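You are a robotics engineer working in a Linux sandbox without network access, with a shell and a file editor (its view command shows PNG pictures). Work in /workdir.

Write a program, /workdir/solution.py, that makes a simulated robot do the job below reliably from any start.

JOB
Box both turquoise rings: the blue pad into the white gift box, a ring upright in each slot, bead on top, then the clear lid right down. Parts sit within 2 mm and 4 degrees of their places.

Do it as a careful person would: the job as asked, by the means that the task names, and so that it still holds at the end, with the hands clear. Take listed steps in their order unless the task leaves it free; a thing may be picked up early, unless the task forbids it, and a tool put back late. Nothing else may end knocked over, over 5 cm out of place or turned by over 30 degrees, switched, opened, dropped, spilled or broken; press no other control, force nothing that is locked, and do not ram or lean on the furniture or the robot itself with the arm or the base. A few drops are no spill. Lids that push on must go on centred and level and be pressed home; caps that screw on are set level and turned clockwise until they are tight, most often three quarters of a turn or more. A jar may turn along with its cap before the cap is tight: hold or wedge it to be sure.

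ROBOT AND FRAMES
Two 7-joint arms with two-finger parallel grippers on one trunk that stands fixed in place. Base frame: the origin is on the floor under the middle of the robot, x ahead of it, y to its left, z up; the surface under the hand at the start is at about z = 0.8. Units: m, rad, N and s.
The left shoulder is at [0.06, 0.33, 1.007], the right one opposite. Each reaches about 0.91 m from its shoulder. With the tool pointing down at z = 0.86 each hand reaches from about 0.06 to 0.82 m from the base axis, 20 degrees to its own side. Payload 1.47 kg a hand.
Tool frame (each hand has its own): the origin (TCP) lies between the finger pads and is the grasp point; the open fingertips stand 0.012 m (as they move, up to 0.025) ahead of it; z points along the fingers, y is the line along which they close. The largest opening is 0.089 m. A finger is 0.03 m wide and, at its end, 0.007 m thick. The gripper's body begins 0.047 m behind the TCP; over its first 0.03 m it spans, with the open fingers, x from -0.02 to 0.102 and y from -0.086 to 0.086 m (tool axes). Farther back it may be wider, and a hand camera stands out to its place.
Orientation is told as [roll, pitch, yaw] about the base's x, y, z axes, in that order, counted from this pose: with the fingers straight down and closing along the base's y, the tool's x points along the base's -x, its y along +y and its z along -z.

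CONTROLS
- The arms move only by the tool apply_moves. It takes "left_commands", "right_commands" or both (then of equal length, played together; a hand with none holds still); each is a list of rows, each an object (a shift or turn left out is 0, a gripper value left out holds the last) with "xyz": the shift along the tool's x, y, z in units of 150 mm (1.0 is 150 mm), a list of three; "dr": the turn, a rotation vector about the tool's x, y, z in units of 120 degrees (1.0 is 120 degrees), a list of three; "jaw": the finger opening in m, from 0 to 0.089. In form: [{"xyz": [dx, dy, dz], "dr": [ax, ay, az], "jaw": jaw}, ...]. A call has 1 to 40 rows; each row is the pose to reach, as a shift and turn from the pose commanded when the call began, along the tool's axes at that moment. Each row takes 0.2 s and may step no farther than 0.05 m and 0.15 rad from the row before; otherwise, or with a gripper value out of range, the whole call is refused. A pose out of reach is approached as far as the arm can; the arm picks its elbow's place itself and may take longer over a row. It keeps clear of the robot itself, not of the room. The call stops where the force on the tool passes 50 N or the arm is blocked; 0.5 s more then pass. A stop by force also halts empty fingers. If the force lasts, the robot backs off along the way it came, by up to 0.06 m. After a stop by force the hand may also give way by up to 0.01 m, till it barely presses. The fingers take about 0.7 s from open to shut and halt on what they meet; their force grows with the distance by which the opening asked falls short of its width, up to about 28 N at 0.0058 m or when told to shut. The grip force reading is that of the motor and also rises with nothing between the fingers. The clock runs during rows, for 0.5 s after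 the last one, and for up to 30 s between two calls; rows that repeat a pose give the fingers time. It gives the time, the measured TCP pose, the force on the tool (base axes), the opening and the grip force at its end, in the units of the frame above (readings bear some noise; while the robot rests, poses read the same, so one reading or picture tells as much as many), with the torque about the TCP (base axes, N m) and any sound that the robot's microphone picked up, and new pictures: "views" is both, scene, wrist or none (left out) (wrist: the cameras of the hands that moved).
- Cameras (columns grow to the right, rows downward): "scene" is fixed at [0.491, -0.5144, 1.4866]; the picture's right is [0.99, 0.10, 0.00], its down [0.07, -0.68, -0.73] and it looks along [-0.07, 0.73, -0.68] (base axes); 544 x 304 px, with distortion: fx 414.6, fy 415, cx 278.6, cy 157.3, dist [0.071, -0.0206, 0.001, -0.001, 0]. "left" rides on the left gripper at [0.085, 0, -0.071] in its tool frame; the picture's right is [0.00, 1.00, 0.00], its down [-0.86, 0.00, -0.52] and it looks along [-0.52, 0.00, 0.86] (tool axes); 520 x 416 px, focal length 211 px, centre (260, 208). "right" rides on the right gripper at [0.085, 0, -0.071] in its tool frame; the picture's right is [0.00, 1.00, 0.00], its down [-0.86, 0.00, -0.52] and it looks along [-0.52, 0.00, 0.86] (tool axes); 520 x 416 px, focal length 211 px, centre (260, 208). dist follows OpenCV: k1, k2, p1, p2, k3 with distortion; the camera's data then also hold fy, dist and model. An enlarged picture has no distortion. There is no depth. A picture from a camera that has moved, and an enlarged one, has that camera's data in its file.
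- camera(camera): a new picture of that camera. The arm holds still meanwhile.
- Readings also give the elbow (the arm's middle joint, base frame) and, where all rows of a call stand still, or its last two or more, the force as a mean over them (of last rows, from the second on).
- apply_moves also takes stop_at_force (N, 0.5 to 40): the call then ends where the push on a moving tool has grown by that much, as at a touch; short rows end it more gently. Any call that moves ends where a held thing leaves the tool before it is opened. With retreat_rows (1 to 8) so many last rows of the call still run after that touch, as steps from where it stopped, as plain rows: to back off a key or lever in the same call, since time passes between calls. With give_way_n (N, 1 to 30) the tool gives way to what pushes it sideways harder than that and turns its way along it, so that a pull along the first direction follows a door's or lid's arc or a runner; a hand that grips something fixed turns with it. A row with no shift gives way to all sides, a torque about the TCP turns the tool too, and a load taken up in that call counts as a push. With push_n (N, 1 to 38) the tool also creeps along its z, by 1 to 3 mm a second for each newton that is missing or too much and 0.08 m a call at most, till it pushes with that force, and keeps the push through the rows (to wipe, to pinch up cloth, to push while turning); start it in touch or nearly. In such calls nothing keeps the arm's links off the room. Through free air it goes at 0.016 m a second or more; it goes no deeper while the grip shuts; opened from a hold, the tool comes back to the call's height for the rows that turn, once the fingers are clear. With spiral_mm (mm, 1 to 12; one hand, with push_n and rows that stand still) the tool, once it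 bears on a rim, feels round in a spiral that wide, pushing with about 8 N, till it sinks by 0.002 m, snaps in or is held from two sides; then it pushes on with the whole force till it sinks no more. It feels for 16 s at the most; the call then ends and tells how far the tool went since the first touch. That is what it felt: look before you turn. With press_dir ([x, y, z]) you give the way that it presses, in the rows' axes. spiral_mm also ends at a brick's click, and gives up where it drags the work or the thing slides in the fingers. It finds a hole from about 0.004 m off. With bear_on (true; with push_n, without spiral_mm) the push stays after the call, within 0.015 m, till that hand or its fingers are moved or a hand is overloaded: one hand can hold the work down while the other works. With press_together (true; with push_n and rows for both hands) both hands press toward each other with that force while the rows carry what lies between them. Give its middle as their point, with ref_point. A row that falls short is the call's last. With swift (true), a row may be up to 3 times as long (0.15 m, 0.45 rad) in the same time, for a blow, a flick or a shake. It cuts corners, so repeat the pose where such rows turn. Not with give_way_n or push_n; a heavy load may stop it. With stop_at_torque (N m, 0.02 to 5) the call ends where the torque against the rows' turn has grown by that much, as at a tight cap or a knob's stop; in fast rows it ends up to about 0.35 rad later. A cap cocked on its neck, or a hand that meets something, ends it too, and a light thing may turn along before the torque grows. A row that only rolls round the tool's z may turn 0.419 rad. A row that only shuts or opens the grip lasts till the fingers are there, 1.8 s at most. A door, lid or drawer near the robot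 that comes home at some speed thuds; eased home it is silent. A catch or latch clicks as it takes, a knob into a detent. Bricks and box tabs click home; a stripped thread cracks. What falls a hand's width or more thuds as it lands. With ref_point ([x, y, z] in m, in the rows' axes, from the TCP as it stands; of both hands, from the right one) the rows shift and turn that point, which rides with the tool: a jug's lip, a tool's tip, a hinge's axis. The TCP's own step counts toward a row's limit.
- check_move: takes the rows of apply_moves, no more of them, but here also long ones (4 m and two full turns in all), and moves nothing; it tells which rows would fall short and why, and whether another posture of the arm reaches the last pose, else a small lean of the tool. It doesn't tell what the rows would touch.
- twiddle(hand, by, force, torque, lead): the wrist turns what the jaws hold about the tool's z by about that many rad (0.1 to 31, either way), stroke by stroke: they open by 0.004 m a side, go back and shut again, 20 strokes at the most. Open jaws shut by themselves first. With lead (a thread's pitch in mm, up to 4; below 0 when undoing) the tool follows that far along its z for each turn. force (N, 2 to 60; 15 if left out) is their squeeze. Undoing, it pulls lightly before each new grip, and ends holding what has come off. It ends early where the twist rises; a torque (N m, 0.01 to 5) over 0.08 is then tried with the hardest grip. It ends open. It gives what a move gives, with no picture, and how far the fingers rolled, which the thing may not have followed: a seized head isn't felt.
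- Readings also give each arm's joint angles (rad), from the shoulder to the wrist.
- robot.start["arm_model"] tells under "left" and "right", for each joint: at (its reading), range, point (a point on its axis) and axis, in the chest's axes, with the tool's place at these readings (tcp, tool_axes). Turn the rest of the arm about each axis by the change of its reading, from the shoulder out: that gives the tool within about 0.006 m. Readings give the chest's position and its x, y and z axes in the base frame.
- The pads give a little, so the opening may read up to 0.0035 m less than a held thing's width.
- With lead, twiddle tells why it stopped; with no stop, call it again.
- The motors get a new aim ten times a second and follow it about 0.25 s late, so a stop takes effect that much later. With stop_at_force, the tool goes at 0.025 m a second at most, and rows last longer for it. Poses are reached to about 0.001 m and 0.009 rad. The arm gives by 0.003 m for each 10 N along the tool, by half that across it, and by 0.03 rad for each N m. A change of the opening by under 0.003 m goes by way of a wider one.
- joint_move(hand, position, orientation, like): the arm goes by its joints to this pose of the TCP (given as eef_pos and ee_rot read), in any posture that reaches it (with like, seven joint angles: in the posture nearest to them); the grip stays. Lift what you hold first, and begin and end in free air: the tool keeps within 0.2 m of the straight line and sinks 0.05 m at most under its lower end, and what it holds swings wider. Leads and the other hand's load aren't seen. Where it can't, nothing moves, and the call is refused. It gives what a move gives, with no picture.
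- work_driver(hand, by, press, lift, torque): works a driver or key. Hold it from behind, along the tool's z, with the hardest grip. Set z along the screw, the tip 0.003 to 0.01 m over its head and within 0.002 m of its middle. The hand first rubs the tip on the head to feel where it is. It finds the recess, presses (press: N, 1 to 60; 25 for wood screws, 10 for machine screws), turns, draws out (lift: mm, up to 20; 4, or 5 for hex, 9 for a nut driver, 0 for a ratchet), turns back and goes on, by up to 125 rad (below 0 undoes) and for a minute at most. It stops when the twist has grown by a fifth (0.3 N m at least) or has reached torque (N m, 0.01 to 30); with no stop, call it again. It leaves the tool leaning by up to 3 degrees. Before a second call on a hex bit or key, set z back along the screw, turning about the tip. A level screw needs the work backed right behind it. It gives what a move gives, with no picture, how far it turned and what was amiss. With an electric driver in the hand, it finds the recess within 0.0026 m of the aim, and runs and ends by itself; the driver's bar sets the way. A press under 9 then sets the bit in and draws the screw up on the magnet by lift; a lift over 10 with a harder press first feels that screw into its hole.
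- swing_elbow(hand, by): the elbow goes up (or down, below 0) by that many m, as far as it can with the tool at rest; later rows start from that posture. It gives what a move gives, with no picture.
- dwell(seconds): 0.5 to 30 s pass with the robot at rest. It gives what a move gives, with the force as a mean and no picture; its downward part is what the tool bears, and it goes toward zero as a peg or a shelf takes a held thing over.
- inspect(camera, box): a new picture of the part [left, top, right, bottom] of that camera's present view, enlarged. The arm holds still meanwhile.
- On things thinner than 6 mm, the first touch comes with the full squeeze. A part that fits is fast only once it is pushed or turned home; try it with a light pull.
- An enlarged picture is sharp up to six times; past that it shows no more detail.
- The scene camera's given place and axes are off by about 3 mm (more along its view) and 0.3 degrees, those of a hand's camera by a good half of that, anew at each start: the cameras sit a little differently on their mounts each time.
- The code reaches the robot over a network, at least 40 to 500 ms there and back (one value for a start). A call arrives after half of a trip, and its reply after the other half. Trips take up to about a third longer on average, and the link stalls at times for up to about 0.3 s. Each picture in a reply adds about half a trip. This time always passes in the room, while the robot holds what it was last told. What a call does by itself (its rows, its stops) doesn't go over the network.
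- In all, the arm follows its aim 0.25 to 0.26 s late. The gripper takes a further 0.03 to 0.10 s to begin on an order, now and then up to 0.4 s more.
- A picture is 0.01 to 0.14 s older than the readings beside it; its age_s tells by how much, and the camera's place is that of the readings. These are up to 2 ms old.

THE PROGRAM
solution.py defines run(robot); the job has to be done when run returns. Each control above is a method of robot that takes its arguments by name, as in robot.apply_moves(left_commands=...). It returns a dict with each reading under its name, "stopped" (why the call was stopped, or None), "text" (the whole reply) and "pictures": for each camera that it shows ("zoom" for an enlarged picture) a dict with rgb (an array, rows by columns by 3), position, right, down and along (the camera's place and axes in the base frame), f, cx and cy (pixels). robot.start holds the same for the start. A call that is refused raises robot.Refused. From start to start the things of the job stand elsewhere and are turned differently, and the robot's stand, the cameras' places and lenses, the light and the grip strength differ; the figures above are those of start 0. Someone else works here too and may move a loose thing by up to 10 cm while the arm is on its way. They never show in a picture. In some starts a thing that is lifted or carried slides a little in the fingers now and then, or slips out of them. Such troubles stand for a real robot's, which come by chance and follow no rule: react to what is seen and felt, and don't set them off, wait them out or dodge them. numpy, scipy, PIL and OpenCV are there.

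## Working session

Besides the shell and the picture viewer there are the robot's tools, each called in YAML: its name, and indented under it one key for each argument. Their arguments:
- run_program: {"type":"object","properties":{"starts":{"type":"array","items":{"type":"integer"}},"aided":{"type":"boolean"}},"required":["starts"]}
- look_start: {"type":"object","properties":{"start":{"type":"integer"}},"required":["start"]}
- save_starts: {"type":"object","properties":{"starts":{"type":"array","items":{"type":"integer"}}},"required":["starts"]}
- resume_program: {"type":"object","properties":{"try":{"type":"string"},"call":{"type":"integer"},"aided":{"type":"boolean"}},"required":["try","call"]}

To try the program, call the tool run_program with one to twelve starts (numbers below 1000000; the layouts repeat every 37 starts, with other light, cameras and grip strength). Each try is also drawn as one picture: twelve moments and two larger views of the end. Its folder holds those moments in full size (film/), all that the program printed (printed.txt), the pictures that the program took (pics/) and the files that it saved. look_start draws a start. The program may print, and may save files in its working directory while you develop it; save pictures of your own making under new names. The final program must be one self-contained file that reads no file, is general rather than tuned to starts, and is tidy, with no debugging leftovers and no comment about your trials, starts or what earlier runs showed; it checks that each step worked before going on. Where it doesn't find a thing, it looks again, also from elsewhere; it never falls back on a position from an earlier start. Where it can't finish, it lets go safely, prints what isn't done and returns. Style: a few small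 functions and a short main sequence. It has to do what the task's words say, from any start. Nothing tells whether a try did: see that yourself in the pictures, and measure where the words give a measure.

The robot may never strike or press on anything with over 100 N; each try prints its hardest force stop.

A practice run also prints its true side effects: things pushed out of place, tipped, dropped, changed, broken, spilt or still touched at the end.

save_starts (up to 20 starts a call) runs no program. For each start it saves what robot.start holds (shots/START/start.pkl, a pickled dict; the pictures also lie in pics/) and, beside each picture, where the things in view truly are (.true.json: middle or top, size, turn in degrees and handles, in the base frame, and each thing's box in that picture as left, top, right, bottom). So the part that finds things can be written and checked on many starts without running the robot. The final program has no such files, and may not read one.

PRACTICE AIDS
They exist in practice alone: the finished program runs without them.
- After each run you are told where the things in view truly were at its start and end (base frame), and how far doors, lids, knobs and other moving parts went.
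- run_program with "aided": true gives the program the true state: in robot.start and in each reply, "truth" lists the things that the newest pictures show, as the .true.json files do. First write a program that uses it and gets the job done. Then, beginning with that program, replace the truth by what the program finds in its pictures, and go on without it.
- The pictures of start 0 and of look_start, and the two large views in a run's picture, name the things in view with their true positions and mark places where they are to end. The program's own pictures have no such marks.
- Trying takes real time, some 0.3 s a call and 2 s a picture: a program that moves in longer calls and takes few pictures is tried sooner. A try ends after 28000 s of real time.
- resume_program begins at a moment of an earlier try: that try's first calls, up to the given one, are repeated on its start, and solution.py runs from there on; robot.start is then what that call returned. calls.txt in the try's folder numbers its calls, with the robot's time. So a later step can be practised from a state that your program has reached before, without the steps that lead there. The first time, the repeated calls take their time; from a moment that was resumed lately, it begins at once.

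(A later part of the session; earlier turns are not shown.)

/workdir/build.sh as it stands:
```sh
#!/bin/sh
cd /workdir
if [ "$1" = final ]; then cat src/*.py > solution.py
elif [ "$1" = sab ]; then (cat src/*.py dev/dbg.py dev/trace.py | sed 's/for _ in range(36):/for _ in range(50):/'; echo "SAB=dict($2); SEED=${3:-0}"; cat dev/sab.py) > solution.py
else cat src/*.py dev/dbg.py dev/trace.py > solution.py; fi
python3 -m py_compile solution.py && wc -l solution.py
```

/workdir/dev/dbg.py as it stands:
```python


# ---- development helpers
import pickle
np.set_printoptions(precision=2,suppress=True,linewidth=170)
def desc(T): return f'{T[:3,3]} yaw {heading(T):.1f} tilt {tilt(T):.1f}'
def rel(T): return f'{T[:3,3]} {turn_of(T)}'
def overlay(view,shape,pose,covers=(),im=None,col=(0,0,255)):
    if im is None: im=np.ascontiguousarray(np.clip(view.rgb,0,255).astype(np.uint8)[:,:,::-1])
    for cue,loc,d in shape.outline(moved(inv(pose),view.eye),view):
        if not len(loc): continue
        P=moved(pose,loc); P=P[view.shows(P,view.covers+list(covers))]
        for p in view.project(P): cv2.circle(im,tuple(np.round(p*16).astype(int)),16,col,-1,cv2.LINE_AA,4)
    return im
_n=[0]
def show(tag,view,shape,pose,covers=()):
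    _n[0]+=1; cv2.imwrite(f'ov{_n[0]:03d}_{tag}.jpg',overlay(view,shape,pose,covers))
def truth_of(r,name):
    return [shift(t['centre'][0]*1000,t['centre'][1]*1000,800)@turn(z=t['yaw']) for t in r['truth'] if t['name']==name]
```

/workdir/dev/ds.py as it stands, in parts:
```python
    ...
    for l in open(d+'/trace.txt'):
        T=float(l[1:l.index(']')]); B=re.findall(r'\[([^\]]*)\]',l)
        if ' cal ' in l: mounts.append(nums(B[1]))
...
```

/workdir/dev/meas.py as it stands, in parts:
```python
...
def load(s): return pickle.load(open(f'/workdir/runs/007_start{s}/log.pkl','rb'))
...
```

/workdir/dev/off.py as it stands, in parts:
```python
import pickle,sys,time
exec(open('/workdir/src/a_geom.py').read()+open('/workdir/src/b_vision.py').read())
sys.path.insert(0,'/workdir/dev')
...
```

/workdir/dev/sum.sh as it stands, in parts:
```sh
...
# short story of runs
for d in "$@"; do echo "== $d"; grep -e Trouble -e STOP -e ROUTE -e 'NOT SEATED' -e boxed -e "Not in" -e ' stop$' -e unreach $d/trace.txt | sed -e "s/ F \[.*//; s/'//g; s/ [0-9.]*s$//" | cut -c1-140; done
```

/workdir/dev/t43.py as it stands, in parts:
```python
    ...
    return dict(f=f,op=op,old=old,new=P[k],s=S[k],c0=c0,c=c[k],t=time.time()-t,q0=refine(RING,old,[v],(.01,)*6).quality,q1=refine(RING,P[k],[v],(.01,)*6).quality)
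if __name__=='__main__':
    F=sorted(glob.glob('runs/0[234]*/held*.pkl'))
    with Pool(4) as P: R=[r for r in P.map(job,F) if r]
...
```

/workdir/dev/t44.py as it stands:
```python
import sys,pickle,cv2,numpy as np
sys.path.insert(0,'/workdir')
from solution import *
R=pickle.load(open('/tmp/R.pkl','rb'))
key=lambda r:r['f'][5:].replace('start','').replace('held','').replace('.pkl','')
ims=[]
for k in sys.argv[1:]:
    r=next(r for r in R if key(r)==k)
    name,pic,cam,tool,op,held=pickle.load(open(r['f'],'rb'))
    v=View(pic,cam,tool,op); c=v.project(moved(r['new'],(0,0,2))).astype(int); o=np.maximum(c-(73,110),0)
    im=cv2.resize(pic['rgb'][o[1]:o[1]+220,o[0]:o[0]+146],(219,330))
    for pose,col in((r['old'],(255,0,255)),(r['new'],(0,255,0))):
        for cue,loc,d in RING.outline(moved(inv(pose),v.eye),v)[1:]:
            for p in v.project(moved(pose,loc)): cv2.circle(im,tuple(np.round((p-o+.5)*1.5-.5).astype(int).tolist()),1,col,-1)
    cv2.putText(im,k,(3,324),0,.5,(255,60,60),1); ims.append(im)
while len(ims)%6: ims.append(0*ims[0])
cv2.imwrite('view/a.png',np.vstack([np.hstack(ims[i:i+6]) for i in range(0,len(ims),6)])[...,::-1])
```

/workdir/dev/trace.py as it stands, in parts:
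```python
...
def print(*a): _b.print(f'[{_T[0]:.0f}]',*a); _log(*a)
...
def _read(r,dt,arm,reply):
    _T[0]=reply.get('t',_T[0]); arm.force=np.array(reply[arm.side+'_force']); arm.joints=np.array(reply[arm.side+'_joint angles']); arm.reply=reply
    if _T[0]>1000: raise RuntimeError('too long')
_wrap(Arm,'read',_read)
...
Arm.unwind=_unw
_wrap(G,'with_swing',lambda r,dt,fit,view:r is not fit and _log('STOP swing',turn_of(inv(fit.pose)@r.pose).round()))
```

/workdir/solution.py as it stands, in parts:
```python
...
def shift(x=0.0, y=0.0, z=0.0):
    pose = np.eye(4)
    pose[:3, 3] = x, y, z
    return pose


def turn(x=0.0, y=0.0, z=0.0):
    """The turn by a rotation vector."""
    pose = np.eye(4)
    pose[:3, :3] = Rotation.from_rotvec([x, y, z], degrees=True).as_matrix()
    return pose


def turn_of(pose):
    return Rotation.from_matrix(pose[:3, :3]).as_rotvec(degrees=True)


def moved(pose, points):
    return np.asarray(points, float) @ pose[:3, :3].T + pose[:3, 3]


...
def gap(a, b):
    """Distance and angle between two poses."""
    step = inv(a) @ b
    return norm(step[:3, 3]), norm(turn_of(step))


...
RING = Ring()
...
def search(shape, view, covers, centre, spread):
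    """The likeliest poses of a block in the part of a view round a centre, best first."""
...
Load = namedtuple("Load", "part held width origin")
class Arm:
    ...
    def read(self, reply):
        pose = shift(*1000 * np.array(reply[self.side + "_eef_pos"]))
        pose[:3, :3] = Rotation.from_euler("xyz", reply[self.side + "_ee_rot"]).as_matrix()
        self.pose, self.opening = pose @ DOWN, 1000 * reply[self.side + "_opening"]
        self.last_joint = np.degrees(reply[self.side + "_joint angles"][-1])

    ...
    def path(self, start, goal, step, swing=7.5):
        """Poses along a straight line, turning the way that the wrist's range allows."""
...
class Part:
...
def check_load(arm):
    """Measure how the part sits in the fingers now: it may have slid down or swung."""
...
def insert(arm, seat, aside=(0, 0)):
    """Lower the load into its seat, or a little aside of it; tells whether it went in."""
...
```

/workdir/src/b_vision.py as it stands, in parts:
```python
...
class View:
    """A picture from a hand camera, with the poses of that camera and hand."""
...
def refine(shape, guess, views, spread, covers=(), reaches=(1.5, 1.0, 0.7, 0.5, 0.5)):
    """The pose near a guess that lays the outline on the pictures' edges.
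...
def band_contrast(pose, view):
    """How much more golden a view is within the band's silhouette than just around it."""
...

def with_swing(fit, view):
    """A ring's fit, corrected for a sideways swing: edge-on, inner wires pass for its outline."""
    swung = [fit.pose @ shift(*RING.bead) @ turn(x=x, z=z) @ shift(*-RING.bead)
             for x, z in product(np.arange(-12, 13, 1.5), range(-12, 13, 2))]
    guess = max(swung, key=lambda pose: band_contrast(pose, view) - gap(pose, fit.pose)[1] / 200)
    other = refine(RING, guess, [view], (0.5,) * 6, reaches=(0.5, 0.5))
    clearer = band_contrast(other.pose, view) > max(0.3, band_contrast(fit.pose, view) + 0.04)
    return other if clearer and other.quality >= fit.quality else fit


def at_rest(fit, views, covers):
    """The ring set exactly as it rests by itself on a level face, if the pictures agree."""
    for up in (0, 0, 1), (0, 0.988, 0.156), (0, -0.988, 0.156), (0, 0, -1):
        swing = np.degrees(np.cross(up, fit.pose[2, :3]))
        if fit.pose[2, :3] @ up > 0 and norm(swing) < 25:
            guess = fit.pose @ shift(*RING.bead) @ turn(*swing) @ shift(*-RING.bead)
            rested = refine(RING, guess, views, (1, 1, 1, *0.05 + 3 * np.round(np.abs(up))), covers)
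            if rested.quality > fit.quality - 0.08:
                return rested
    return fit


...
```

```bash
cd /workdir && python3 - <<'E'
p='src/b_vision.py'; s=open(p).read()
a=s.index('def with_swing('); b=s.index('def at_rest(')
s=s[:a]+'''def with_swing(fit, view):
    """A better fit of a ring held by its bead's sides, where it swings sooner than it twists.

    Seen edge-on, the band's inner wires pass for its outline, so its colour counts too.
    """
    closing = view.tool[:3, 1]
    bead = fit.pose @ shift(*RING.bead)
    bead = shift(*closing * ((view.tool - bead)[:3, 3] @ closing)) @ bead

    def merit(pose):
        return band_contrast(pose, view) - 0.6 * abs(pose[:3, 0] @ closing)

    guesses = sorted((bead @ turn(x=x, z=z) @ shift(*-RING.bead)
                      for x, z in product(np.arange(-15, 16, 1.5), range(-14, 15, 2))), key=merit)
    fits = [refine(RING, guess, [view], (0.5,) * 6, reaches=(0.7, 0.5))
            for guess in guesses[-8:] if band_contrast(guess, view) > 0.3]
    return max([fit] + fits, key=lambda fit: fit.quality + merit(fit.pose))


'''+s[b:]
open(p,'w').write(s)
E
./build.sh final; awk 'length>100' solution.py
cat > dev/t45.py <<'E'
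import sys,pickle,cv2,glob,time,numpy as np
sys.path.insert(0,'/workdir')
import solution
from solution import *
from multiprocessing import Pool
cv2.setNumThreads(1); solution.with_swing=lambda f,v:(F.append(f),f)[1]; F=[]
class A:
    def look(s,*a): return s.v
    def holds(s,w): return True
def job(f):
    name,pic,cam,tool,op,held=pickle.load(open(f,'rb'))
    if name!='ring' or abs(held[1,1])<=.8: return
    v=View(pic,cam,tool,op); a=A(); a.v=v; a.pose=tool; a.load=Load(Part('r',RING),held,11,None)
    try: check_load(a)
    except Trouble: pass
    o=F[-1]; n=with_swing(o,v); ang=lambda p:np.degrees(np.arcsin((inv(tool)@p)[1,[0,2]]))
    return dict(f=f,op=op,old=o.pose,new=n.pose,d=gap(o.pose,n.pose)[1],txt='yaw %.0f>%.0f sw %.0f>%.0f q%.2f>%.2f c%.2f>%.2f'%(*np.c_[ang(o.pose),ang(n.pose)].ravel(),o.quality,n.quality,band_contrast(o.pose,v),band_contrast(n.pose,v)))
if __name__=='__main__':
    with Pool(2) as P: R=[r for r in P.map(job,sorted(glob.glob('runs/0[234]*/held*.pkl'))) if r]
    K=[]
    for r in R:
        k=r['f'][5:].replace('start','').replace('held','').replace('.pkl','')
        if r['d']>2.7: K.append((r['d'],k)); print(k,r['op'],r['txt'])
    pickle.dump(R,open('/tmp/R.pkl','wb')); D={k.split('/')[0]+str(int(k.split('/')[1])//100):k for d,k in sorted(K)}
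    open('/tmp/K','w').write(' '.join(list(D.values())[-18:])); print(len(K),'of',len(R))
E
OMP_NUM_THREADS=1 OPENBLAS_NUM_THREADS=1 python3 dev/t45.py; python3 dev/t44.py $(cat /tmp/K)
```

```text
1625 solution.py
021_57/237 11.2 yaw -5>-1 sw 0>-4 q0.84>0.89 c0.68>0.73
023_12/476 10.8 yaw 5>-1 sw -2>-11 q0.77>0.93 c0.42>0.58
026_30/246 10.7 yaw -7>-1 sw 4>18 q0.67>0.88 c0.37>0.46
026_30/352 10.7 yaw -9>-1 sw 9>18 q0.80>0.85 c0.49>0.47
026_30/378 10.7 yaw -9>-3 sw 9>20 q0.78>0.88 c0.45>0.43
026_74/648 10.8 yaw 1>-3 sw -0>4 q0.90>0.87 c0.51>0.61
027_42/156 11.2 yaw -9>-1 sw -18>-15 q0.73>0.90 c0.66>0.60
027_42/502 10.6 yaw -6>-0 sw -9>-12 q0.91>0.94 c0.52>0.56
027_42/527 10.5 yaw -12>-5 sw -10>-13 q0.80>0.85 c0.48>0.59
027_55/277 10.7 yaw -4>0 sw 3>-1 q0.89>0.85 c0.60>0.65
029_105/228 10.8 yaw -4>0 sw -2>-5 q0.96>0.88 c0.54>0.70
029_116/200 11.1 yaw -4>4 sw -16>-17 q0.60>0.90 c0.11>0.57
029_116/223 11.1 yaw -4>4 sw -16>-16 q0.60>0.87 c0.13>0.56
029_116/245 10.8 yaw -2>10 sw -17>-14 q0.56>0.79 c0.19>0.57
029_119/1114 10.8 yaw 2>0 sw 2>5 q0.90>0.94 c0.48>0.53
030_112/296 10.9 yaw 1>-5 sw -1>2 q0.76>0.76 c0.42>0.48
030_112/321 10.9 yaw 1>-3 sw -1>2 q0.75>0.76 c0.44>0.49
046_153/475 11.1 yaw -4>0 sw 1>-4 q0.91>0.89 c0.59>0.66
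046_735/202 11.4 yaw 0>0 sw -1>-5 q0.81>0.96 c0.52>0.68
046_735/218 11.4 yaw 2>-0 sw -3>-6 q0.88>0.90 c0.60>0.66
046_735/258 10.8 yaw 3>-1 sw -4>-13 q0.78>0.94 c0.40>0.55
046_735/275 10.8 yaw 5>1 sw -10>-11 q0.92>0.92 c0.53>0.55
046_736/139 10.5 yaw 1>-3 sw 6>9 q0.90>0.95 c0.49>0.60
046_736/154 10.5 yaw 1>-1 sw 5>9 q0.86>0.91 c0.50>0.61
047_135/362 10.7 yaw -6>-0 sw 3>9 q0.82>0.93 c0.46>0.54
047_135/381 10.7 yaw -6>2 sw 3>10 q0.83>0.95 c0.45>0.53
047_135/400 10.7 yaw -6>4 sw 3>10 q0.88>0.95 c0.44>0.55
047_135/418 10.7 yaw -6>4 sw 3>10 q0.83>0.94 c0.45>0.56
047_135/432 10.7 yaw -12>2 sw 3>9 q0.84>0.94 c0.55>0.53
047_135/449 10.7 yaw -12>2 sw 3>10 q0.84>0.92 c0.57>0.58
047_715/153 10.9 yaw -4>0 sw 2>4 q0.92>0.92 c0.59>0.62
047_735/283 11.2 yaw 0>4 sw 0>4 q0.81>0.94 c0.54>0.61
32 of 77
```

View /workdir/view/a.png

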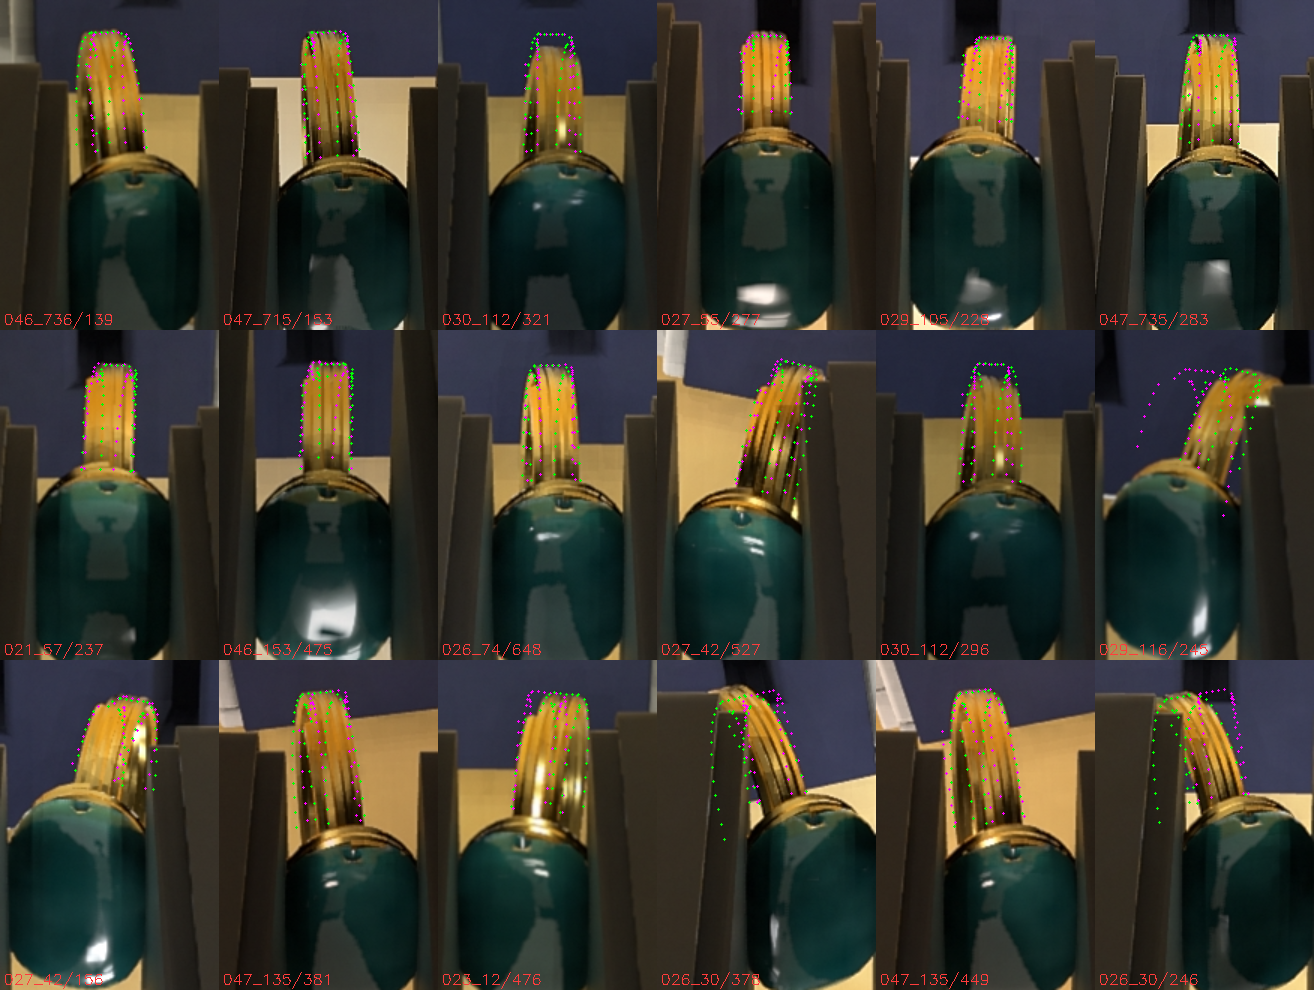

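```bash
cd /workdir && cat > dev/t47.py <<'E'
import sys,pickle,re,numpy as np,os
sys.path.insert(0,'/workdir')
from solution import *
ok=[];bad=[]
for r in pickle.load(open('/tmp/R.pkl','rb')):
    d,t=os.path.dirname(r['f']),re.search(r'held(\d+)',r['f'])[1]
    name,pic,cam,tool,op,held=pickle.load(open(r['f'],'rb'))
    L=open(d+'/trace.txt').read().split('\n'); i=next((i for i,l in enumerate(L) if l.startswith(f'[{t}]') and 'in hand' in l),None)
    if i is None: continue
    B=re.findall(r'\[([^\]]*)\]',L[i]); used=tool@held@shift(*np.array(B[1].split(),float))@turn(*np.array(B[2].split(),float))
    ins=next((l for l in L[i:i+14] if 'insert' in l),None)
    if not ins or 'drop 0 ' not in ins: continue
    a=float(re.search(r'aside \(\S+, (\S+)\)',ins)[1]); D=inv(used)@r['new']
    foot=moved(D,(0,0,-9.8))[1]+a
    k=r['f'][5:].replace('start','').replace('held','').replace('.pkl','')
    if 'True' in ins:
        se=next((l for l in L[i:i+50] if 'SEATED' in l and 'ring' in l),None)
        ok.append('%s %.1f y%.0f/%s'%(k,foot,turn_of(D)[2],se and '%.0f'%float(re.findall(r'\[([^\]]*)\]',se)[2].split()[2])))
    else: bad.append('%s %.1f'%(k,foot))
print('went in:',' | '.join(ok)); print('missed:',' | '.join(bad))
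E
python3 dev/t47.py
```

```text
went in: 046_153/270 0.2 y2/-2 | 046_153/475 1.6 y4/3 | 046_161/227 0.0 y-0/-2 | 046_161/290 0.3 y0/-1 | 046_727/385 0.0 y0/-0 | 046_727/447 -0.3 y-0/-1 | 046_735/152 -0.2 y2/-0 | 046_736/154 -1.0 y-2/-5 | 046_736/203 -0.4 y0/1 | 046_736/248 0.3 y0/5 | 046_736/302 0.0 y-0/-0 | 047_116/186 0.0 y0/-1 | 047_116/252 -0.2 y-2/-2 | 047_135/561 -0.0 y-2/-1 | 047_157/386 -0.3 y0/-0 | 047_157/450 -0.0 y0/5 | 047_715/153 1.0 y-4/-0 | 047_715/208 0.4 y-0/-1 | 047_733/184 -0.0 y0/-2 | 047_733/239 -0.0 y0/-1 | 047_735/231 -0.5 y2/8 | 047_735/283 0.1 y-0/0 | 047_735/342 -0.4 y0/-1
missed: 033_135/537 0.0 | 046_735/202 -1.4 | 046_735/218 -0.9 | 046_735/235 0.8 | 046_735/258 -4.6 | 046_735/275 2.0 | 046_735/294 -3.1 | 046_736/139 -1.2 | 047_135/362 2.0 | 047_135/381 2.3 | 047_135/400 3.7 | 047_135/418 1.1 | 047_135/432 4.4 | 047_135/449 -0.5
```

```bash
cd /workdir && cp -r src dev/src_048 && sed -i "s/r is not fit and _log('STOP swing'/gap(r.pose,fit.pose)[1]>2.7 and _log('STOP swing'/; s/_T\[0\]>1000/_T[0]>1500/" dev/trace.py && ./build.sh
```

```text
1724 solution.py
```

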